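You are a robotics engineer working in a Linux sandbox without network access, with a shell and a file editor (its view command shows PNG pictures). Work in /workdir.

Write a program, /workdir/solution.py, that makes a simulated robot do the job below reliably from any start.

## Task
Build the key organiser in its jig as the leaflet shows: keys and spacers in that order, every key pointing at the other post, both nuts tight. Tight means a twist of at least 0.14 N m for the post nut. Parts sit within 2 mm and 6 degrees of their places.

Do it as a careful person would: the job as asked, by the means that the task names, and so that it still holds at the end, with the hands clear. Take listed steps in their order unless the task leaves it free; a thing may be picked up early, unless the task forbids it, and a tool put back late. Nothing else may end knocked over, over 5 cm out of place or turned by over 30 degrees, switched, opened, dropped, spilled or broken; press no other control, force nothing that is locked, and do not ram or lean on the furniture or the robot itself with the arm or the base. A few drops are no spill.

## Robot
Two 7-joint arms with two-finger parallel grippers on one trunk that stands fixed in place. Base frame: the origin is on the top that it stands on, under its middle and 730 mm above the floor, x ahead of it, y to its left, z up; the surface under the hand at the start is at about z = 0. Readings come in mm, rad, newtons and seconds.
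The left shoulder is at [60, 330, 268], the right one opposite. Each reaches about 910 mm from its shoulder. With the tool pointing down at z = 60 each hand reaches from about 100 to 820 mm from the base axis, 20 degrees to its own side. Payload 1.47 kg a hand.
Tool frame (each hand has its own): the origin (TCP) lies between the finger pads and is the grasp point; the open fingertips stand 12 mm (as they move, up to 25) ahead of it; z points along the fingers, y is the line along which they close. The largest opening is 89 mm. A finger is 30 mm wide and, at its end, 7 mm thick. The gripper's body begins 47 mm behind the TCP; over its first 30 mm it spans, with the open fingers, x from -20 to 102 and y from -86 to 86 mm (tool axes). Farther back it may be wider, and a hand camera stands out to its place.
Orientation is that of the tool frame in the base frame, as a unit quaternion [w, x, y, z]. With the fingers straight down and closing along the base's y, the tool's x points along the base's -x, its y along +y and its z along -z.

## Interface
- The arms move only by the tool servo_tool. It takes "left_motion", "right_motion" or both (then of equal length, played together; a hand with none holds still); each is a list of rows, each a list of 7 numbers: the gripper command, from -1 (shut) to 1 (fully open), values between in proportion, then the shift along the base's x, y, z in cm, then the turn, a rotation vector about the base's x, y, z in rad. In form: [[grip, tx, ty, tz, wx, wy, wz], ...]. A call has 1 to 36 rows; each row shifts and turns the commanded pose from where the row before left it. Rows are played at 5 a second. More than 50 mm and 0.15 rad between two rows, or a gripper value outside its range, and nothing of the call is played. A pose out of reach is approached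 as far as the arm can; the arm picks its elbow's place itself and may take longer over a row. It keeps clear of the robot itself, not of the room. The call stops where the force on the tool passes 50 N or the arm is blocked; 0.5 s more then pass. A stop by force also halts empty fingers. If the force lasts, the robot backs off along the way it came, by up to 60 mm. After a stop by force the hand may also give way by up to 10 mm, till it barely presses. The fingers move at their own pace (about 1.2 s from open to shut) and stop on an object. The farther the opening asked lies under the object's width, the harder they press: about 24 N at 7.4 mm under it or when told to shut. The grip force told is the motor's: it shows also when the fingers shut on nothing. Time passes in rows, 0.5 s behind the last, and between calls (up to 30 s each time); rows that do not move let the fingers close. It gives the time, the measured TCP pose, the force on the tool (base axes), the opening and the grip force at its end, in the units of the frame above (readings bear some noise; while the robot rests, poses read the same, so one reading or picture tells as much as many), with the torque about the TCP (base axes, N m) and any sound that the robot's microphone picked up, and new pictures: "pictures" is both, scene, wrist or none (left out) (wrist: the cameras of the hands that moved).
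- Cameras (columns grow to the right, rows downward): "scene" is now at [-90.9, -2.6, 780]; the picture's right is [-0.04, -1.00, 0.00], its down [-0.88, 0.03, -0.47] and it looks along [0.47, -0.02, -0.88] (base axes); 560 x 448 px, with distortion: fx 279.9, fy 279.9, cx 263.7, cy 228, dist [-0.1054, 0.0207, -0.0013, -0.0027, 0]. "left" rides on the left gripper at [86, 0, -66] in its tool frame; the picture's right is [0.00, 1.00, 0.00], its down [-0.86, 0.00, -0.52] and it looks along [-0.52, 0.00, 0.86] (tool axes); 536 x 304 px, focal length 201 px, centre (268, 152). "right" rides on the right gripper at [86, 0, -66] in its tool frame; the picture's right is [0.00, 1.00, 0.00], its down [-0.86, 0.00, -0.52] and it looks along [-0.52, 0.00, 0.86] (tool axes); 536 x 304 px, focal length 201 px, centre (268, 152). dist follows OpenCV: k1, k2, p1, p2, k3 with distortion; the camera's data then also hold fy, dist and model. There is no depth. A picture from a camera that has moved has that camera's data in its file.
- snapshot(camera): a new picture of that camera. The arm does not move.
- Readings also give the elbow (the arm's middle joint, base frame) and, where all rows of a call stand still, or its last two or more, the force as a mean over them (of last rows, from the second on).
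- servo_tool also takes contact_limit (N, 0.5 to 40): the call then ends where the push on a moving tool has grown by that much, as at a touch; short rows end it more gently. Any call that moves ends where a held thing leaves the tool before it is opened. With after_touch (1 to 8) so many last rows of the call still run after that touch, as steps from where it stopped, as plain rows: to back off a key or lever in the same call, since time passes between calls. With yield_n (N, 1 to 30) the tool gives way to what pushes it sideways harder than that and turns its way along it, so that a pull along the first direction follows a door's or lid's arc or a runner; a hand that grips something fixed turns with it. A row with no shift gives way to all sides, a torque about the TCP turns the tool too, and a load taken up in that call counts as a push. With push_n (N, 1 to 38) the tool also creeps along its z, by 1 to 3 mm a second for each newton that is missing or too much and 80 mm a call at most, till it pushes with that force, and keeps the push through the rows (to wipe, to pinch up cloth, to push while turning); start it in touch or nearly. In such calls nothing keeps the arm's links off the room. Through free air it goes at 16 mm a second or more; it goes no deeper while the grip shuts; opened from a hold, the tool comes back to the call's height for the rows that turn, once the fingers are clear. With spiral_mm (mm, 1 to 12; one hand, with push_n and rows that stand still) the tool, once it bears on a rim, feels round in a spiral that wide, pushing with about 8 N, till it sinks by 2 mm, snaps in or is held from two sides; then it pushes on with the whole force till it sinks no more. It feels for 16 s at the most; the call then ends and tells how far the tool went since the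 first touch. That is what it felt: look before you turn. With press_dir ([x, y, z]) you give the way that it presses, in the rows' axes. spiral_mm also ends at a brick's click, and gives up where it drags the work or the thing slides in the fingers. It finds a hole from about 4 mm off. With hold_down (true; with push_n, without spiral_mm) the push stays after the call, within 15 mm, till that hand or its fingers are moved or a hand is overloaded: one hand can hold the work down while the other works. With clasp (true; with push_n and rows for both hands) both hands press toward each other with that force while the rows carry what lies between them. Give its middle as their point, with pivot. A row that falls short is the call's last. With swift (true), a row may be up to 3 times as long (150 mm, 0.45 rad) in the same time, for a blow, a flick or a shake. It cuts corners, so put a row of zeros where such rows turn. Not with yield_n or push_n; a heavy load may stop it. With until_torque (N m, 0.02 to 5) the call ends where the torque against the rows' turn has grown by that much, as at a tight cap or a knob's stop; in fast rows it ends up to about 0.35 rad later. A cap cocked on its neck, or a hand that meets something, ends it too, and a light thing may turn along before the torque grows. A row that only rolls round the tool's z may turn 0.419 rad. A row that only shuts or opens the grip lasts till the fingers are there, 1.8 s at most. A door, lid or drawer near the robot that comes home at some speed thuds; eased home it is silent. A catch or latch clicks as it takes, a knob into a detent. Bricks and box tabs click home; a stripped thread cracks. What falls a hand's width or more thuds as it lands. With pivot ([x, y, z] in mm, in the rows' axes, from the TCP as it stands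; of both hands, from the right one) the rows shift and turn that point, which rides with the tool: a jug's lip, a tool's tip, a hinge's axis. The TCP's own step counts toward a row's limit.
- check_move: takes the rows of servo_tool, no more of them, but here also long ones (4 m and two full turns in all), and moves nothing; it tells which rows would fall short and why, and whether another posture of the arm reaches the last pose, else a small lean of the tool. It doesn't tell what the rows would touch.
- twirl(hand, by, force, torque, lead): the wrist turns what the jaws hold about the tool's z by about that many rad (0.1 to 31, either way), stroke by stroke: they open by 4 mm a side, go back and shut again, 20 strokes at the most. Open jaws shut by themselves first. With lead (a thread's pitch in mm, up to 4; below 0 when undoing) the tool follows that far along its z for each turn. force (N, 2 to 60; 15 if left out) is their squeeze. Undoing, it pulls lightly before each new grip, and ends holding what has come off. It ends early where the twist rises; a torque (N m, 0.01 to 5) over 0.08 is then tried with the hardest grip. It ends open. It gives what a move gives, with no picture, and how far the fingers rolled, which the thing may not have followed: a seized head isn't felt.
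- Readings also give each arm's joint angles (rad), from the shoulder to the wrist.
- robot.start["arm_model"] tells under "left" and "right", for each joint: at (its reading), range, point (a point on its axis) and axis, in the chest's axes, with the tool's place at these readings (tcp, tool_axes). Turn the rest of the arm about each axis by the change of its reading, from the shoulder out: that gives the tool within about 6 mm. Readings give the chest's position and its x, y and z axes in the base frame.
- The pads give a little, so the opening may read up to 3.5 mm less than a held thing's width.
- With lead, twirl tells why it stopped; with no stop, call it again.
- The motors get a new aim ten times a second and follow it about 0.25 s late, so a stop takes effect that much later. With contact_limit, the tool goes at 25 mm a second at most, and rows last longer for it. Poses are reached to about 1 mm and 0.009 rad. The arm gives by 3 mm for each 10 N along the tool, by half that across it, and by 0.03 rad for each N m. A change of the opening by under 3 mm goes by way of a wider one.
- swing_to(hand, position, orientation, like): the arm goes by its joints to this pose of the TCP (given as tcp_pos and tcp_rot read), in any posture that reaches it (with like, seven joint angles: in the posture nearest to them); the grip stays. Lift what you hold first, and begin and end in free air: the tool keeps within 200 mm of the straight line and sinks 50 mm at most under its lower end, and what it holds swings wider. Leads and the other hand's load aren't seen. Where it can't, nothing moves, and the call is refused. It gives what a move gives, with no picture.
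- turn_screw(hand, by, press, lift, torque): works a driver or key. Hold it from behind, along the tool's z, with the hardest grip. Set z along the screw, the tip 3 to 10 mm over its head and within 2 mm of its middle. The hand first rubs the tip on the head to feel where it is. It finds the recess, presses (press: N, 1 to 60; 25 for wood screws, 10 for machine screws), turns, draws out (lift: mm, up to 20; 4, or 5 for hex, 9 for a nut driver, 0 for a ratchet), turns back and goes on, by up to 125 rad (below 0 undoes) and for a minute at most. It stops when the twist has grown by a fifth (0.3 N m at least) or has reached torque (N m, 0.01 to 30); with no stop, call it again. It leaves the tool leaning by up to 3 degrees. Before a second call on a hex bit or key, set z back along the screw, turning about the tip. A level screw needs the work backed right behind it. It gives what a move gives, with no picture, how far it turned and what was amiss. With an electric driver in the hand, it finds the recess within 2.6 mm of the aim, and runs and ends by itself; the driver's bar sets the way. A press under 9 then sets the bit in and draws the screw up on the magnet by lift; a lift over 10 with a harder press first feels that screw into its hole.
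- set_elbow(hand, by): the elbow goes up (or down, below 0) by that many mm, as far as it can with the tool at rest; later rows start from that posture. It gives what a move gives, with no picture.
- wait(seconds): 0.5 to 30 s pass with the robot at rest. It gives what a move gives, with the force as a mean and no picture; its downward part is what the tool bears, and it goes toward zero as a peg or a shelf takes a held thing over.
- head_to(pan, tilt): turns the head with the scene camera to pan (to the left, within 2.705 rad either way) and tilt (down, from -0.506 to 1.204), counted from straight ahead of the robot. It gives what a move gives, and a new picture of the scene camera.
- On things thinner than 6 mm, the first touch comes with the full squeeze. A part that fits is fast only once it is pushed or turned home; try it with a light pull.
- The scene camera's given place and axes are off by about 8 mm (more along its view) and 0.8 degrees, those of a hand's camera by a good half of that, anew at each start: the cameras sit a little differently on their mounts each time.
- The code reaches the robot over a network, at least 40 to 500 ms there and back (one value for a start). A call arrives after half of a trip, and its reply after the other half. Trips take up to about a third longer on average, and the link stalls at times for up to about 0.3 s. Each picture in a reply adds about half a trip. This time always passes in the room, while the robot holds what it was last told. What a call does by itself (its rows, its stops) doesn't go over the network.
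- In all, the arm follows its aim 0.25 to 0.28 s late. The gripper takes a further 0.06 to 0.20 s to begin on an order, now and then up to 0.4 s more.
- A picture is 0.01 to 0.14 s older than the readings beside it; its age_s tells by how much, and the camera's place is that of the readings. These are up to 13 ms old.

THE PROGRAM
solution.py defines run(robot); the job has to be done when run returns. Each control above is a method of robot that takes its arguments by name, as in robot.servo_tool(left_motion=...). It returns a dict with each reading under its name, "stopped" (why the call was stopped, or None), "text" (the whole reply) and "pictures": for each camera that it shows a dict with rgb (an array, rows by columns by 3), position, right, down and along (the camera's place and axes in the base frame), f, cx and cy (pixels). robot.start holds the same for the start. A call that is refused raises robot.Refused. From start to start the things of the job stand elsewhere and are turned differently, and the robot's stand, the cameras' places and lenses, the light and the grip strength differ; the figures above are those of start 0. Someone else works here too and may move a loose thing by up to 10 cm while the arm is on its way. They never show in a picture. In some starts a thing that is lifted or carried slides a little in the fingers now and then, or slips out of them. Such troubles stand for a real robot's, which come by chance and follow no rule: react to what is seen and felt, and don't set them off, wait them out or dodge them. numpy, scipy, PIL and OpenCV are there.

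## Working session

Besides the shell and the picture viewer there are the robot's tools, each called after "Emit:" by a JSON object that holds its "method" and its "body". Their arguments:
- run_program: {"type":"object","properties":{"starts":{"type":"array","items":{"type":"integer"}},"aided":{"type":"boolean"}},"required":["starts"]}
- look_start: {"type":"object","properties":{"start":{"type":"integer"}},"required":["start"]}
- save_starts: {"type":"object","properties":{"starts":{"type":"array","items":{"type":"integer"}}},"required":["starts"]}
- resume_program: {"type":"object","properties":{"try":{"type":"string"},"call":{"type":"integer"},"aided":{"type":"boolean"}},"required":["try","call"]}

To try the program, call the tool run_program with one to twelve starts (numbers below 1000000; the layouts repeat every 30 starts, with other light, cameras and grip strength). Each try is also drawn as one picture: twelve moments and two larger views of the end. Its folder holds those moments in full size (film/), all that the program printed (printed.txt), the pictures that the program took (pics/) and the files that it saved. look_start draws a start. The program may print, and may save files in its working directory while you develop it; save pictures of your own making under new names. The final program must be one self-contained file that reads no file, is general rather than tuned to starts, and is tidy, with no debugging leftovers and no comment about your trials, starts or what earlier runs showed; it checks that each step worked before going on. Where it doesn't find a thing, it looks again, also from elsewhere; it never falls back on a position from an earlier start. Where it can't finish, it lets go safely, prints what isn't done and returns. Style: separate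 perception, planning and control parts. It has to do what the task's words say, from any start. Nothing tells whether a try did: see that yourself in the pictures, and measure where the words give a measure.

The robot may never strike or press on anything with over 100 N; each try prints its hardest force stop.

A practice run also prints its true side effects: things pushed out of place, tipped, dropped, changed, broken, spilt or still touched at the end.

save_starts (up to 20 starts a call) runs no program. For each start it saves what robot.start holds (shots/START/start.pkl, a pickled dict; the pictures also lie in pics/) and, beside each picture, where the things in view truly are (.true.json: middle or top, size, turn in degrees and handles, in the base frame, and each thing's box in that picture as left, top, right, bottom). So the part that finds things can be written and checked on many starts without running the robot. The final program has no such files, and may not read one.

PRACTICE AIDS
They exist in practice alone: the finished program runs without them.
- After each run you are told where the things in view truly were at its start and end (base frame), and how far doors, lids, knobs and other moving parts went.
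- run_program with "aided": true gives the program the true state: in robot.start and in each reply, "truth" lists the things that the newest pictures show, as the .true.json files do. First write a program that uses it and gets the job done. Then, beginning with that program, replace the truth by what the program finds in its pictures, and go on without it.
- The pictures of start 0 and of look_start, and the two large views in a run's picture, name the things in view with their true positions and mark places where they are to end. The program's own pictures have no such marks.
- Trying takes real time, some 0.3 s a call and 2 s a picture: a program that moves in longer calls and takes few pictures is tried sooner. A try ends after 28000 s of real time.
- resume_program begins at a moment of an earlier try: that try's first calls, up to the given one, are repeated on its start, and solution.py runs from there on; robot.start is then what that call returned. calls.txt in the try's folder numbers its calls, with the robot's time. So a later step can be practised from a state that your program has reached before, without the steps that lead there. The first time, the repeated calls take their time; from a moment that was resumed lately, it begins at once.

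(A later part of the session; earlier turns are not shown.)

```bash
cd /workdir; cat src/f_control.py src/g_job.py | head -c 29000
```

```text
# ======================================================================================
# Control
# ======================================================================================

PARKED = {side: Aim(vec(270, 450 * sign, 250), 90.0 * sign) for side, sign in WINDING.items()}
PARKED_JOINTS = [-0.5, -0.6, 0.0, 2.6, 0.0, 1.1, -2.1]
MOST_ROWS = 36
HARDEST_GRIP = 60


class Arm:
    """One arm with its gripper and its camera. Every move starts from the pose that was last measured."""

    def __init__(self, robot, side):
        self.robot, self.side = robot, side
        self.mount = Mount()
        self.mat = self.jig = None
        self.grip, self.held_width = 1.0, None
        self._read(robot.start)

    def _read(self, reply):
        def reading(name):
            return np.array(reply[f"{self.side}_{name}"], float)

        self.reply = reply
        self.pose = Pose(reading("tcp_pos"), Rotation.from_quat(np.roll(reading("tcp_rot"), -1)).as_matrix())
        self.opening, self.force, self.joints = float(reading("grip_width")), reading("force"), reading("joint angles")

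    def _call(self, control, **arguments):
        try:
            self._read(control(**arguments))
        except self.robot.Refused as refusal:
            raise Failure(f"the {self.side} arm refused a move ({refusal})") from None

    @property
    def aim(self):
        """The measured pose; the last joint tells how the wrist is wound."""
        about = outward(self.side, self.pose.origin) + WINDING[self.side] * (np.degrees(self.joints[6]) + 180)
        yaw = about + wrap(heading(self.pose.axes[:, 1]) - 90 - about)
        back = -self.pose.axes[:, 2]
        return Aim(self.pose.origin, yaw, float(np.degrees(np.arctan2(back @ toward(yaw), back[2]))))

    def _way_to(self, aim):
        """The shift and the rotation vector from the measured pose to an aim."""
        return aim.position - self.pose.origin, Rotation.from_matrix(aim.pose.axes @ self.pose.axes.T).as_rotvec()

    def _is_near(self, aim):
        shift, rotation = self._way_to(aim)
        return length(shift) < 7 and length(rotation) < 0.08

    def _row(self, shift=(0, 0, 0), rotation=(0, 0, 0)):
        return [self.grip, *(float(mm) / 10 for mm in shift), *map(float, rotation)]

    def _rows(self, aims, stretch=1.0):
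        """Rows that lead through the aims, each within the limits of a row times the stretch."""
        step, turn_step = 45.0 * stretch, 7.6 * stretch
        rows, start, pose = [], self.aim, self.pose
        for goal in aims:
            distance = length(goal.position - start.position)
            swing = np.hypot(goal.yaw - start.yaw, goal.pitch - start.pitch)
            askew = np.degrees(Rotation.from_matrix(pose.axes @ start.pose.axes.T).magnitude())
            swing += askew * max(swing / turn_step, 1)
            if distance < 0.05 and swing < 0.05:
                continue
            count = int(max(distance / step, swing / turn_step)) + 1
            for share in np.arange(1, count + 1) / count:
                following = Aim(*(a + share * (b - a) for a, b in zip(astuple(start), astuple(goal)))).pose
                rows.append(self._row(following.origin - pose.origin,
                                      Rotation.from_matrix(following.axes @ pose.axes.T).as_rotvec()))
                pose = following
            start = goal
        return rows or [self._row()]

    def _play(self, rows, pictures=None, **options):
        """Plays rows, and tells whether a touch or anything else stopped them."""
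        for first in range(0, len(rows), MOST_ROWS):
            options[f"{self.side}_motion"] = rows[first:first + MOST_ROWS]
            if pictures and first + MOST_ROWS >= len(rows):
                options["pictures"] = pictures
            self._call(self.robot.servo_tool, **options)
            if self.held_width and self.opening < self.held_width - 5:
                self.held_width = None
                raise Lost(f"it slipped out of the {self.side} hand")
            if self.reply["stopped"]:
                return True
        return False

    def _route(self, aim):
        """Up, across and down."""
        here, height = self.aim, max(aim.position[2], TRAVEL_HEIGHT)
        route = [here.lifted()] if here.position[2] < TRAVEL_HEIGHT - 8 else []
        return route + [replace(aim, position=at_height(aim.position, height))] + [aim] * int(height > aim.position[2])

    def can_reach(self, *aims):
        """Whether the arm can travel to the first aim and go straight on through the others."""
        route = self._route(aims[0]) + list(aims[1:])
        for stretch in (1, 1.5, 2.2, 3.3):
            rows = self._rows(route, stretch)
            if len(rows) <= MOST_ROWS:
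                break
        try:
            return "fall short" not in self.robot.check_move(**{f"{self.side}_motion": rows})["text"]
        except self.robot.Refused:
            return False

    def move(self, *aims, look=False):
        """Goes through the aims in free air; with look, returns the camera's view at the end."""
        pause = [self._row()] * 2
        for rows in (self._rows(aims) + pause * look, pause):
            if self._play(rows, "wrist" if look else None):
                break
            if self._is_near(aims[-1]):
                return self._view() if look else None
        raise Failure(f"the {self.side} hand did not arrive ({self.reply['stopped'] or 'out of reach'})")

    def travel(self, aim, look=False):
        return self.move(*self._route(aim), look=look)

    def view_from(self, aim):
        """The camera's view from an aim, or None where the arm doesn't get there."""
        try:
            return self.travel(aim, look=True) if aim and self.can_reach(aim) else None
        except Lost:
            raise
        except Failure:
            return None

    def _view(self):
        return View(self.reply["pictures"][self.side], self.mount, self.pose, self.opening)

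    def nudge(self, shift, rotation=(0, 0, 0)):
        self._play([self._row(shift, rotation)])

    def settle(self, aim, tolerance=0.5):
        """Creeps up on an aim, since the joints don't follow the last millimetre of a move."""
        for _ in range(8):
            shift, rotation = self._way_to(aim)
            if self.force[2] > 3:
                shift[2] = max(shift[2], 0.7)
            if length(shift[:2]) < tolerance and abs(shift[2]) < tolerance + 0.1 and length(rotation) < 0.008:
                return
            self.nudge(0.6 * shift, 0.6 * rotation)
        if length(self._way_to(aim)[0]) > 3:
            raise Failure(f"the {self.side} hand fell short of its aim")

    def feel(self, shift, limit, step=3.0):
        """Goes straight on, slowly, and tells whether it met so much force."""
        count = int(length(shift) / step) + 1
        return self._play([self._row(shift / count)] * count, contact_limit=limit)

    def lower(self, depth, limit, step=3.0):
        return self.feel(-depth * UP, limit, step)

    def rise(self, look=False):
        return self.move(self.aim.lifted(), look=look)

    def ask_opening(self, opening):
        """Sets the opening that the fingers take during the next move."""
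        self.grip = float(np.clip(2 * opening / FULLY_OPEN - 1, -1, 1))

    def open(self, opening):
        self.held_width = None
        self.ask_opening(opening)
        self._play([self._row()])

    def shut_on(self, width):
        """Shuts the fingers and tells whether they hold something of this width."""
        self.open(0)
        self.held_width = width if -2.0 < self.opening - width < 1.5 else None
        return self.held_width is not None

    def park(self):
        """Takes the hand out of the other's way, and its elbow back into the usual posture."""
        parked = PARKED[self.side]
        if length(self.pose.origin - parked.position) > 20 or abs(self.aim.yaw - parked.yaw) > 10:
            self.ask_opening(FULLY_OPEN)
            with suppress(Failure):
                self.travel(parked)
        if max(abs(self.joints[2]), abs(self.joints[4])) > 0.7 or length(self.pose.origin - parked.position) > 60:
            with suppress(Failure):
                self.move(self.aim.raised(max(200 - self.pose.origin[2], 0)))
                self._call(self.robot.swing_to, hand=self.side, position=parked.position.tolist(), like=PARKED_JOINTS,
                           orientation=np.roll(Rotation.from_matrix(parked.pose.axes).as_quat(), 1).tolist())

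    def touch_down(self, aim, reach):
        """Goes down from over an aim till it touches, and tells how far over the aim that was; None without a touch."""
        self.settle(aim.raised(reach), 1.0)
        touched = self.lower(2 * reach, 3, step=0.8)
        return self.pose.origin[2] - aim.position[2] if touched or self.force[2] > 2.5 else None

    def find_post(self, aim, mouth, depth):
        """Feels the held part's hole onto the post, whose top it meets at this aim, and sinks it by the depth."""
        target = aim.pose.place(mouth)
        touches = 0
        for _ in range(70):
            hole = self.pose.place(mouth)
            gap = hole[2] - target[2]
            if gap < -depth:
                return True
            sweep = max(touches - 3, 0)
            miss = (target + 0.45 * np.sqrt(sweep) * toward(137.5 * sweep) - hole)[:2]
            if self.force[2] > 2.5:
                touches += 1
                self.nudge((*0.7 * miss, 0.4 if self.force[2] > 6 else 0))
            elif length(miss) > 0.6 and gap > -0.8:
                self.nudge((*0.6 * miss, -0.15))
            else:
                self.nudge((*0.3 * miss, -0.7))
        return False

    def slide_down(self, z):
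        """Lowers a part along its post till it or the fingertips bear, and tells whether the TCP got near to z."""
        for _ in range(5):
            self.lower(self.pose.origin[2] - z + 0.5, 6)
            if self.pose.origin[2] - z < 3.2:
                return True
            self.nudge((*np.clip(0.15 * self.force[:2], -1, 1), 0.5))
        return False

    def _twirl(self, by, torque, force):
        self.held_width = None
        lead = float(np.copysign(THREAD_LEAD, by))
        self._call(self.robot.twirl, hand=self.side, by=by, lead=lead, torque=torque, force=force)
        self.ask_opening(self.opening)

    def screw(self, most, torque, force=15):
        """Turns the nut between the fingers by so many rad at most, and tells whether it took the torque."""
        while most > 1:
            self._twirl(min(most, 31), torque, force)
            if self.reply["stopped"]:
                return "torque asked" in self.reply["stopped"]
            most -= max(abs(self.reply["fingers rolled"]), 1)
        return False

    def unscrew(self, by):
        self._twirl(-by, 0.3, HARDEST_GRIP)


# ======================================================================================
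# The job
# ======================================================================================

# Where to hold a camera when looking for parts, in the mat's frame.
LOOKOUTS = [(-20, 210), (-20, -210), (-130, -190), (50, 240), (50, -260), (-110, 0), (-130, 200), (60, 0),
            (-120, -300), (-190, -80), (0, -400), (0, 400), (-190, 80), (-40, -100), (-40, 100)]
LOOKOUT_HEIGHT = 235.0
KIT = ((KEY, 5), (SPACER, 5), (COVER, 1), (NUT, 2))

# Torques in N m. A nut is tight from 0.14 on; a weak grip may slip before the higher ones.
RUN_DOWN_TORQUES = (0.19, 0.19, 0.17, 0.15)
FIRM_TORQUE = 0.25
PROOF_TORQUE = 0.15


@dataclass
class Step:
    """One part of the leaflet: what it is, which post it goes on, and over how many others."""
    kind: Kind
    colour: str
    by_ring: bool
    layer: int

    def __str__(self):
        name = f"{self.colour} key" if self.kind is KEY else self.kind.name
        post = "both posts" if self.kind is COVER else "the post by the ring" if self.by_ring else "the far post"
        return f"{name} on {post} (layer {self.layer + 1})"

    @property
    def sides(self):
        return ("left", "right") if self.kind in (KEY, COVER) else ("right", "left")

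    def takes(self, part):
        return part.kind is self.kind and part.colour == self.colour


def leaflet_steps():
    steps = []
    for layer, (colour, by_ring) in enumerate(LEAFLET):
        steps += [Step(KEY, colour, by_ring, layer), Step(SPACER, "black", not by_ring, layer)]
    steps.append(Step(COVER, "leather", False, len(LEAFLET)))
    return steps + [Step(NUT, "steel", by_ring, len(LEAFLET) + 1) for by_ring in (True, False)]


class Job:
    def __init__(self, robot):
        self.robot = robot
        self.arms = {side: Arm(robot, side) for side in BASES}
        self.room = None
        self.failed_places, self.failed_aims = [], []
        steps = leaflet_steps()
        putting = [(f"put the {step}", partial(self.do, step)) for step in steps]
        self.to_do = [("find the work", self.get_ready), *putting[:-3],
                      ("line up the keys", lambda: self.line_up_keys(self.use("left"))), *putting[-3:],
                      *((f"tighten the {step}", partial(self.firm_up, step)) for step in steps[-2:])]

    def run(self):
        while self.to_do:
            name, action = self.to_do[0]
            action()
            self.to_do.pop(0)
            print("done:", name)

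    def use(self, side):
        """Makes way for one arm, and sees the room as its camera does."""
        for other in self.arms.values():
            if other.side != side:
                other.park()
        arm = self.arms[side]
        self.room.mat, self.room.jig = arm.mat or self.room.mat, arm.jig or self.room.jig
        return arm

    # ---- getting to know the table

    def get_ready(self):
        mat = find_mat([View(self.robot.start["pictures"]["scene"])], range(-24, 25, 3))
        for arm in self.arms.values():
            arm.park()
        for pan in (0.0, -0.5, 0.5):
            if mat is None:
                mat = find_mat([View(self.robot.head_to(pan=pan, tilt=1.05)["pictures"]["scene"])], range(-90, 90, 3))
        if mat is None:
            raise Failure("the mat was not found")
        self.room = Room(mat)
        for side in self.arms:
            if not any(self.calibrate(self.use(side), extra) for extra in (0, 12, 25)):
                raise Failure(f"the {side} camera did not find the mat's grid and the jig")
        for lookout in LOOKOUTS[:6]:
            self.survey(lookout)
            if all(sum(part.kind is kind for part in self.room.parts) >= count for kind, count in KIT):
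                break
        self.room.rests = [part for part in self.room.parts if part.kind is not NUT]

    def calibrate(self, arm, extra_height):
        """Views the mat with the hand turned in many ways; that gives the camera's mount and the jig's place."""
        side, sign, guess = arm.side, WINDING[arm.side], self.room.mat
        arm.mount = Mount()
        eye = guess.place((0, 180 * sign, LOOKOUT_HEIGHT + extra_height))
        views = [arm.view_from(holding(side, CAMERA_IN_TOOL, eye, outward(side, eye) + 35 * sign, CAMERA_DOWN))]
        mat = views[0] and find_mat(views, guess.yaw + np.arange(-4, 5))
        if mat is None:
            return False
        for yaw, pitch in ((0, 0), (45, 31), (90, 0), (135, -12), (180, 0), (225, 28), (270, 0)):
            aim = wound(side, mat.place((0, 0, 85 + extra_height + abs(pitch) / 2)), mat.yaw + sign * yaw, pitch)
            if aim and arm.can_reach(aim):
                views.append(arm.move(aim, look=True))
        arm.mat = max((Calibration(views, mat, depth) for depth in (0, -9, 9)), key=lambda fit: fit.support).apply()
        arm.jig = arm.mat and find_jig(views[1:], arm.mat)
        return arm.jig is not None

    def survey(self, lookout):
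        side = "left" if lookout[1] > 0 else "right"
        arm = self.use(side)
        eye = self.room.mat.place((*lookout, LOOKOUT_HEIGHT))
        self.look_down(arm, eye, usual_yaws(side, eye))

    def look_down(self, arm, eye, yaws):
        """Looks straight down from a place with the first yaw in reach, and notes the parts there."""
        arm.ask_opening(FULLY_OPEN)
        for yaw in yaws:
            view = arm.view_from(viewpoint(arm.side, self.room, eye, yaw))
            if view:
                self.room.update(view, find_parts(view, self.room))
                return view
        return None

    def doubts(self, part):
        """How often this step has failed at the part's place."""
        return sum(part.distance(place) < 15 for place in self.failed_places)

    def promise(self, part):
        """How good a choice a part is. One that has fallen on the jig is in the way, so it comes first."""
        return (part.score + self.room.on_jig(part.pose.origin, 15)) * 0.75 ** self.doubts(part)

    def locate(self, step, side):
        """Finds a part for the step and measures it closely. Where none is sure, it looks all over the table."""
        lookouts = sorted(LOOKOUTS, key=lambda lookout: length(
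            (self.room.mat.place((*lookout, 0)) - self.arms[side].pose.origin)[:2]))
        for _ in range(6):
            while lookouts and not any(self.promise(part) > 0.35 for part in filter(step.takes, self.room.parts)):
                self.survey(lookouts.pop(0))
            guess = max(filter(step.takes, self.room.parts), key=self.promise, default=None)
            if guess is None:
                break
            arm = self.use(side)
            if self.doubts(guess) >= 2 and (step.kind is not NUT or self.room.on_jig(guess.pose.origin, 15)):
                self.shove(arm, guess)
            part = self.inspect(arm, step, guess)
            if part:
                return part
            self.failed_places.append(guess.pose.origin)
        raise Failure("no such part was found")

    def inspect(self, arm, step, guess):
        """Looks at a part from close by and from more than one side; after a failure, from other places."""
        doubts = self.doubts(guess)
        eye = guess.pose.origin + 150 * UP + min(doubts, 1) * 40 * toward(137.5 * doubts)
        yaws = usual_yaws(arm.side, eye)
        above = self.look_down(arm, eye, yaws if step.kind is NUT else flat_yaws(arm.side, guess)[doubts % 2:] + yaws)
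        near = [part for part in self.room.parts if step.takes(part) and part.distance(guess.pose.origin) < 25]
        if above is None or not near:
            return None
        rough, yaw = max(near, key=lambda part: part.score), arm.aim.yaw
        if step.kind is NUT:
            aside = [arm.view_from(viewpoint(arm.side, self.room, eye + turn("z", yaw) @ shift, yaw))
                     for shift in ((0, 105, 0), (80, 0, 0), (0, -105, 0))]
            part = measure_nut([above, *filter(None, aside)], rough, self.room)
        else:
            over = at_height(rough.pose.origin, max(rough.pose.origin[2] + 72, 98))
            close = arm.view_from(wound(arm.side, over, yaw))
            part = close and measure_flat([above, close], rough)
        return part if part and part.score > 0.18 else None

    # ---- handling parts

    def do(self, step):
        """Tries a step till it has worked. A try that only readies the part doesn't count as a failure."""
        self.failed_places, self.failed_aims = [], []
        failures, action = 0, self.attempt
        for _ in range(30):
            side = step.sides[failures % 3 == 2]
            try:
                if action(step, side):
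                    return
                action = self.attempt
            except Failure as failure:
                print(f"{step}: {failure}")
                self.let_go(self.arms[side])
                lost = isinstance(failure, Lost)
                failures, action = failures + (not lost), self.recover if lost else self.attempt
                if failures == 10:
                    break
        raise DeadEnd("it did not work in several tries")

    def recover(self, step, side):
        """Looks where a lost part has gone. If it has fallen onto its post, the step goes on from there."""
        arm = self.use(side)
        seat = seat_of(self.room, step.kind, step.by_ring, step.layer)
        post = at_height(self.room.post(step.by_ring), seat.origin[2])
        self.look_down(arm, at_height(arm.pose.origin, 215), usual_yaws(side, arm.pose.origin))
        view = self.look_down(arm, post + 150 * UP, usual_yaws(side, post))
        colour = view and colour_name(view, Pose(post))
        if colour not in (("black", "white") if step.kind is NUT else (step.colour,)):
            return False
        self.room.stack_height = LAYER * step.layer + step.kind.height
        arm.travel(jig_aim(side, self.room, seat.origin, FULLY_OPEN).lifted())
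        if step.kind is NUT:
            self.reach_for_nut(arm, seat, self.height_on_post(arm, NUT, seat))
            self.screw_down(arm, seat)
        else:
            self.check_seat(arm, step.kind, seat)
        return True

    def attempt(self, step, side):
        part = self.locate(step, side)
        arm = self.use(side)
        self.failed_places.append(part.pose.origin)
        grasp = self.choose_grasp(arm, part)
        self.failed_aims.append(grasp.aim)
        held = self.pick(arm, part, grasp)
        del self.failed_places[-1], self.failed_aims[-1]
        if grasp.release_pitch is not None:
            self.set_down(arm, part, held, grasp.release_pitch)
            return False
        return self.mount(arm, step, part, held)

    def choose_grasp(self, arm, part):
        """The best grip in reach; one that has failed before comes last."""
        plan = nut_grasps if part.kind is NUT else flat_grasps
        for avoided in (self.failed_aims, []):
            for grasp in islice(plan(arm.side, self.room, part), 150):
                if not any(map(grasp.aim.is_like, avoided)) and arm.can_reach(grasp.aim.raised(-3)):
                    return grasp
        raise Failure(f"the {arm.side} hand can't get at it")

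    def shove(self, arm, part):
        """Pushes a part that leans or lies hemmed in toward open ground, each time with another stroke."""
        for start, end in shoves(arm.side, self.room, part):
            if not any(map(start.is_like, self.failed_aims)) and arm.can_reach(start, end):
                self.failed_aims.append(start)
                self.descend(arm, start, 0)
                arm.feel(end.position - start.position, 5)
                arm.nudge(3 * unit(start.position - end.position))
                arm.rise()
                return

    def pick(self, arm, part, grasp):
        """Grips a part and lifts it; returns its pose in the tool's frame."""
        self.descend(arm, grasp.aim, grasp.width + grasp.spare)
        if not arm.shut_on(grasp.width):
            arm.open(grasp.width + grasp.spare)
            raise Failure("the fingers did not get it")
        held = arm.pose.inverse() @ part.pose
        self.room.forget(part)
        arm.nudge(3 * UP)
        arm.move(grasp.aim.lifted())
        square = POINTING_DOWN if part.kind is COVER else held.axes
        return Pose(held.origin * (1, 0, 1), square)

    @staticmethod
    def descend(arm, aim, opening, depth=16):
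        """Brings the open fingers down around something, feeling for what may be in their way."""
        arm.ask_opening(opening)
        above = aim.raised(depth)
        if length((arm.pose.origin - above.position)[:2]) < 8 and abs(arm.aim.yaw - above.yaw) < 20:
            arm.move(above.raised(max(arm.pose.origin[2] - above.position[2], 0)), above)
        else:
            arm.travel(above)
        arm.settle(above, 1.0)
        arm.lower(arm.pose.origin[2] - aim.position[2] - 2, 5)
        if arm.pose.origin[2] > aim.position[2] + 4.5:
            raise Failure("the fingers did not get all the way down")
        arm.settle(aim)

    def set_down(self, arm, part, held, pitch=0.0):
        """Lays the held part on a free place of the mat."""
        for aim in release_aims(arm.side, self.room, held, part.kind, pitch):
            if arm.can_reach(aim.raised(1), replace(aim, pitch=-15).raised(12)):
                arm.travel(aim.raised(14))
                arm.lower(16, 3, step=2.0)
                pose = arm.pose @ held
                arm.open(arm.opening + 14)
                arm.rise()
                self.room.parts.append(replace(part, pose=pose, score=2.0))
                return
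        raise Failure("there is no place to set it down")

    def let_go(self, arm):
        """Leaves the hand empty and clear of the work, whatever has gone wrong."""
        try:
            arm.rise()
            if arm.held_width:
                self.set_down(arm, Part(SPACER, "", Pose()), Pose((0, 0, 22), POINTING_DOWN))
                self.room.parts.pop()
        except Failure as failure:
            print(failure)

    # ---- work at the jig

    def mount(self, arm, step, part, held):
        """Puts the held part on its post, and tells whether it did; a part that is badly held is set down."""
        kind, seat = step.kind, seat_of(self.room, step.kind, step.by_ring, step.layer)
        aim, _ = threading_aim(arm.side, self.room, kind, held, seat)
        held_now = aim and self.check_grip(arm, kind, held, aim)
        if not held_now:
            self.set_down(arm, part, held)
            return False
        if not self.thread(arm, kind, held_now, seat):
            arm.rise()
            self.set_down(arm, part, held)
            raise Failure("its hole did not go over the post")
        self.room.stack_height = LAYER * step.layer + kind.height
        if kind is NUT:
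            self.screw_down(arm, seat)
            return True
        arm.slide_down(seat.origin[2] + held.origin[2])
        arm.open(kind.width + 7)
        self.check_seat(arm, kind, seat, upside_down=held.axes[2, 2] > 0)
        return True

    @staticmethod
    def check_grip(arm, kind, held, aim):
        """Carries the part over its post and sees how it lies in the fingers; None if it has slid there."""
        seen, score = measure_held(arm.travel(aim.raised(16), look=True), kind, held)
        if abs(seen.origin[0] - held.origin[0]) > 2.6 or score < 0.1:
            print(f"the {kind.name} has slid in the fingers")
            return None
        return Pose((0.7 * held.origin + 0.3 * seen.origin) * (1, 0, 1), seen.axes if kind is KEY else held.axes)

    def thread(self, arm, kind, held, seat):
        """Gets the held part's hole over the post. A nut sinks so little that the post's top is felt for first."""
        aim, mouth = threading_aim(arm.side, self.room, kind, held, seat)
        if kind is NUT:
            beside = replace(aim, position=aim.position + 5.5 * aim.pose.axes[:, 1])
            arm.move(beside.raised(6))
            height = arm.touch_down(beside, 4.0)
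            if height is None:
                return False
            aim = aim.raised(height)
            arm.nudge(3 * UP)
        arm.move(aim.raised(5))
        arm.settle(aim.raised(3.5), 0.8)
        return arm.find_post(aim, mouth, 1.2 if kind is NUT else 2.0)

    def check_seat(self, arm, kind, seat, upside_down=False):
        """Sees that a flat part is all the way down and turned the right way, and mends what isn't."""
        if self.height_on_post(arm, kind, seat) > 2.6:
            self.press_home(arm, kind, seat)
        if kind is KEY:
            self.check_key(arm, seat @ Pose(axes=turn("x", 180 * upside_down)))

    def height_on_post(self, arm, kind, seat):
        """Lifts the hand off a part, and sees how high that sits over its seat."""
        height, score = measure_on_post(arm.rise(look=True), kind, seat)
        for yaw in usual_yaws(arm.side, seat.origin)[:3]:
            if score > 0.18:
                break
            view = arm.view_from(wound(arm.side, at_height(seat.origin, TRAVEL_HEIGHT + 10), yaw))
            height, score = measure_on_post(view, kind, seat) if view else (height, score)
        if score <= 0.18:
            raise Lost("it is not on its post")
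        return height

    def press_home(self, arm, kind, seat):
        """Pushes down a part that sticks, with a fingertip on each side of its post."""
        aim = jig_aim(arm.side, self.room, seat.place((kind.hole, 0, kind.height / 2)), 12)
        arm.ask_opening(12)
        arm.travel(aim.lifted())
        arm.settle(aim.lifted(), 1.0)
        home = arm.slide_down(aim.position[2] - 1)
        arm.rise()
        if not home:
            raise DeadEnd(f"the {kind.name} sticks on its post")

    def check_key(self, arm, seat):
        """Sees that the topmost key points at the other post, and turns it there if it doesn't."""
        for _ in range(3):
            yaw = arm.aim.yaw
            aim = holding(arm.side, CAMERA_IN_TOOL, seat.place((25, -75, 0)) + 125 * UP - 30 * toward(yaw), yaw)
            view = arm.view_from(aim and aim.lifted())
            turned = abs(measure_key_turn(view, seat)[0])
```

```bash
cd /workdir; sed -n '/def check_key/,$p' src/g_job.py; cat src/z_debug.py; cat dev/x_trouble.py dev/x_short.py
```

```text
    def check_key(self, arm, seat):
        """Sees that the topmost key points at the other post, and turns it there if it doesn't."""
        for _ in range(3):
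            yaw = arm.aim.yaw
            aim = holding(arm.side, CAMERA_IN_TOOL, seat.place((25, -75, 0)) + 125 * UP - 30 * toward(yaw), yaw)
            view = arm.view_from(aim and aim.lifted())
            turned = abs(measure_key_turn(view, seat)[0]) if view else 10
            if turned < 4:
                return
            self.line_up_keys(arm, turned)

    def line_up_keys(self, arm, turned=5.0):
        """Pinches the blades lightly between the posts, which turns them all into line."""
        opening = BLADE_WIDTH + 8 + 90 * np.sin(np.radians(turned))
        aim = jig_aim(arm.side, self.room, self.room.jig.origin - (POST_LENGTH - 1) * UP, BLADE_WIDTH)
        for wider in (0, 15, 30):
            with suppress(Failure):
                self.descend(arm, aim, opening + wider, depth=34)
                arm.open(BLADE_WIDTH - 1)
                in_line = arm.opening < BLADE_WIDTH + 2.5
                arm.open(BLADE_WIDTH + 10)
                if in_line:
                    arm.rise()
                    return
            arm.rise()
        print("the keys could not be pinched into line")

    def screw_down(self, arm, seat):
        """Turns the nut between the fingers till it is tight, and sees that it has then come down on the cover."""
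        down = False
        for torque in RUN_DOWN_TORQUES:
            tight = arm.screw(10 if down else 46, torque)
            arm.open(NUT.width + 12)
            height = self.height_on_post(arm, NUT, seat)
            down = height < 2.6
            if tight and down:
                return
            self.reach_for_nut(arm, seat, height)
            if tight:
                arm.unscrew(3)
        raise DeadEnd("the nut does not come tight")

    def reach_for_nut(self, arm, seat, height=0.0):
        fingertips = seat.origin + (max(height, 0) - NUT_GRIP_DEPTH + 0.6) * UP
        try:
            self.descend(arm, jig_aim(arm.side, self.room, fingertips, NUT.width), NUT.width + 12)
        except Failure as failure:
            raise DeadEnd(f"the nut on the post is out of reach ({failure})") from None

    def firm_up(self, step):
        """Gives a nut its last turn once both are on, since one may slacken the other."""
        arm = self.use(step.sides[0])
        seat = seat_of(self.room, NUT, step.by_ring, step.layer)
        for _ in range(3):
            self.reach_for_nut(arm, seat)
            tight = arm.screw(3, FIRM_TORQUE, HARDEST_GRIP) or arm.screw(3, PROOF_TORQUE, HARDEST_GRIP)
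            arm.open(NUT.width + 12)
            arm.rise()
            if tight:
                return
        raise DeadEnd("the nut does not take the torque")


def run(robot):
    job = Job(robot)
    try:
        job.run()
    except (Failure, DeadEnd, robot.Refused) as failure:
        print("stopped:", failure)
        print("not done:", "; ".join(name for name, _ in job.to_do))
    for arm in job.arms.values():
        job.let_go(arm)
        arm.park()


# ---- development only
import pickle, time, traceback
_LOG = open('log.txt', 'w'); _PICS = []; _ROBOT = [None]; _T = [0]
np.set_printoptions(suppress=True, precision=2, linewidth=200)
def dbg(*a):
    _LOG.write('[%6.1f] ' % _T[0] + ' '.join(str(np.round(x, 2)) if isinstance(x, (float, np.floating, np.ndarray)) else str(x) for x in a) + '\n'); _LOG.flush()
_print = print
def print(*a):
    dbg('PRINT', *a)
    if not str(a[0]).startswith('done'): _print('[%d]' % _T[0], *a)
_read0 = Arm._read
def _read(self, reply):
    _read0(self, reply); _T[0] = reply.get('time', 0)
    if reply.get('stopped') and 'touch' not in reply['stopped'] and 'as much as was asked' not in reply['stopped']: dbg('  STOP', self.side, reply['stopped'][:150], self.pose.origin, self.force)
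    for l in reply['text'].split('\n'):
        if 'out of reach' in l or 'sound' in l or 'heard' in l or 'microphone' in l: dbg('  TEXT', l[:200])
Arm._read = _read
_view0 = Arm._view
def _view(self):
    v = _view0(self); v.id = len(_PICS); v.truth = self.reply.get('truth') or []
    d = dict(self.reply['pictures'][self.side]); d.update(side=self.side, tcp=(self.pose.origin, self.pose.axes), opening=self.opening, truth=v.truth, mount=(self.mount.pose.origin, self.mount.pose.axes), lift=self.mount.lift, t=_T[0], q=self.joints, load=self.held_width,
        mat=self.mat and (self.mat.origin, self.mat.axes), jig=self.jig and (self.jig.origin, self.jig.axes))
    _PICS.append(d)
    with open('pics.pkl', 'ab') as f: pickle.dump(d, f)
    return v
Arm._view = _view
def _near(v, p, r=25):
    return [(t['name'][:12], t['centre'], t.get('yaw'), t.get('tilt')) for t in sorted(v.truth, key=lambda t: length(np.array(t.get('centre', [0, 0, 0])) - p))[:2] if 'centre' in t and length(np.array(t['centre']) - p) < r]
def _wrap(name, report, cls=None):
    f = getattr(cls, name) if cls else globals()[name]
    def g(*a, **k):
        t = _T[0]; r = f(*a, **k)
        try: dbg(name, *report(r, *a), '(%.0fs)' % (_T[0] - t))
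        except Exception as e: dbg(name, 'dbg error', repr(e))
        return r
    setattr(cls, name, g) if cls else globals().__setitem__(name, g)
_wrap('apply', lambda r, s: (r and r.origin, s.support, s.numbers[:6], s.mat.origin, s.mat.yaw, [len(x[0]) for x in s.sightings]), Calibration)
_wrap('find_jig', lambda r, v, m: (r.origin, r.yaw))
_wrap('find_parts', lambda r, v, room: ('#%d' % v.id, '; '.join(f"{p.name} {np.round(p.pose.origin[:2]).astype(int)} {p.score:.2f}" for p in r)))
_wrap('measure_flat', lambda r, v, p: ('#%d' % v[0].id, r.name, r.pose.origin, r.pose.yaw, 'up', r.pose.axes[2, 2], 'score', r.score, _near(v[-1], r.pose.origin, 15)))
_wrap('measure_nut', lambda r, v, p, room: ('#%d+%d' % (v[0].id, len(v)), r.pose.origin, r.pose.axes[:, 2], 'score', r.score, r.doubtful, hole_darkness(v, r.pose, room), hole_darkness(v, r.pose @ Pose(axes=turn('x', 180)), room), _near(v[-1], r.pose.origin, 15)))
_wrap('measure_held', lambda r, v, k, e: ('#%d' % v.id, k.name, 'expected', e.origin, e.yaw, 'seen', r[0].origin, r[0].yaw, 'score', r[1], 'w', v.opening, 'tool', v.tool.origin, [(n, v.tool.local(c).round(1).tolist(), y, t) for n, c, y, t in _near(v, v.tool.place(e.origin), 18)[:1]]))
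_wrap('measure_on_post', lambda r, v, k, s: ('#%d' % v.id, k.name, 'height', r[0], 'score', r[1], colour_name(v, s.shifted(k.height / 2 * UP)), [(t['name'][:9], t['centre'], t['yaw'], t['tilt']) for t in v.truth if 'centre' in t and length((np.array(t['centre']) - s.origin)[:2]) < 75 and t['centre'][2] > 30 and ('key' in t['name'] and 'organiser' not in t['name'] or abs(t['centre'][2] - s.origin[2]) < 2.5)]))
_wrap('measure_key_turn', lambda r, v, s: ('#%d' % v.id, r[0], 'score', r[1]))
_wrap('find_post', lambda r, a, aim, m, d: (r, a.pose.place(m) - aim.pose.place(m), a.force), Arm)
_wrap('slide_down', lambda r, a, z: (r, a.force), Arm)
_wrap('shut_on', lambda r, a, k: (r, a.opening, a.pose.origin, round(a.aim.yaw), round(a.aim.pitch), a.force, a.reply[a.side + '_finger_force']), Arm)
_wrap('touch_down', lambda r, a, aim, h: (r, a.force), Arm)
_wrap('line_up_keys', lambda r, j, a, *t: (t,), Job)
_wrap('shove', lambda r, j, a, p: (p.name, p.pose.origin, j.failed_aims[-1:], a.pose.origin), Job)
_wrap('recover', lambda r, j, *a: (r,), Job)
_wrap('press_home', lambda r, j, a, *t: (), Job)
_wrap('open', lambda r, a, w: (w, a.opening, a.pose.origin, a.force), Arm) if 1 else None
_wrap('_twirl', lambda r, a, b, t, f: (b, t, f, a.force, a.reply.get(a.side + '_ft_torque'), a.pose.origin, round(a.aim.yaw), a.reply.get('fingers rolled'), a.reply.get('strokes'), a.opening), Arm)
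_wrap('set_down', lambda r, j, a, p, h, pitch: (pitch, h.origin, a.pose.origin, round(a.aim.yaw)), Job)
_wrap('park', lambda r, a: (a.side, a.joints), Arm) if False else None
_run0 = run
def run(robot):
    t = time.time()
    try: _run0(robot)
    except Exception:
        dbg(traceback.format_exc()); _print(traceback.format_exc()[-600:])
    dbg('END real', time.time() - t)

import random
_RNG = random.Random()
_PLAN = {}
_check0 = Job.check_grip
_COUNT = {}
def _check(arm, kind, held, aim):
    if not _PLAN:
        _RNG.seed(int(1000 * sum(arm.robot.start['left_tcp_pos']) + 77 * arm.mount.pose.origin[0] * 1000))
        _PLAN.update({('key', _RNG.randrange(5)): 1, ('spacer', _RNG.randrange(5)): 1, _RNG.choice([('cover', 0), ('nut', 0), ('nut', 1)]): 1})
        dbg('PLAN', _PLAN)
    n = _COUNT[kind.name] = _COUNT.get(kind.name, -1) + 1
    if (kind.name, n) in _PLAN:
        f = _RNG.uniform(0.1, 0.8); a, b = arm.aim, aim.lifted()
        arm.move(Aim(a.position + f * (b.position - a.position), a.yaw + f * (b.yaw - a.yaw), 0))
        r = arm.robot.servo_tool(**{arm.side + '_motion': [[2 * (kind.width + 6) / 89 - 1, 0, 0, 0, 0, 0, 0]]})
        dbg('INJECT drop', kind.name, f, arm.pose.origin)
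    return _check0(arm, kind, held, aim)
Job.check_grip = staticmethod(_check)
_jobrun0 = Job.run
def _jobrun(self):
    _jobrun0(self)
    arm = self.use('right'); seat = seat_of(self.room, NUT, False, 6)
    self.reach_for_nut(arm, seat); arm.open(0); out = []
    for i in range(16):
        arm._play([arm._row(rotation=(0, 0, -0.02 * (i > 0)))] + [arm._row()] * 3)
        out.append((round(arm.aim.yaw, 1), arm.reply['right_ft_torque'][2]))
        if abs(out[-1][1]) > 0.3: break
    dbg('TORQUE', out)
    t = _RNG.choice([0.3, 0.4, 0.5])
    arm._call(arm.robot.twirl, hand='right', by=4, lead=0.7, torque=t); dbg('OVER', t, arm.reply['text'][:300], arm.reply.get('fingers rolled'))
    arm.open(32); arm.rise()
Job.run = _jobrun

_steps0 = leaflet_steps
def leaflet_steps():
    s = _steps0(); return s[:NFLAT] + s[-2:]
NFLAT = 2
_mount0 = Job.mount
_DONE = []
def _mount(self, arm, step, part, held):
    if step.kind is not NUT: return _mount0(self, arm, step, part, held)
    aim, _ = threading_aim(arm.side, self.room, NUT, held, seat_of(self.room, NUT, step.by_ring, step.layer))
    measure_held(arm.travel(aim.raised(16), look=True), NUT, held)
    p = self.room.mat.place((100, 40 * len(_DONE), 0)); _DONE.append(p)
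    arm.travel(wound(arm.side, p + 40 * UP, -90)); arm.lower(15, 3); arm.open(32); arm.rise()
    return True
Job.mount = _mount
_takes0 = Step.takes
Step.takes = lambda s, part: _takes0(s, part) and all(length((part.pose.origin - p)[:2]) > 20 for p in _DONE)
Job.tighten = lambda *a: None
```

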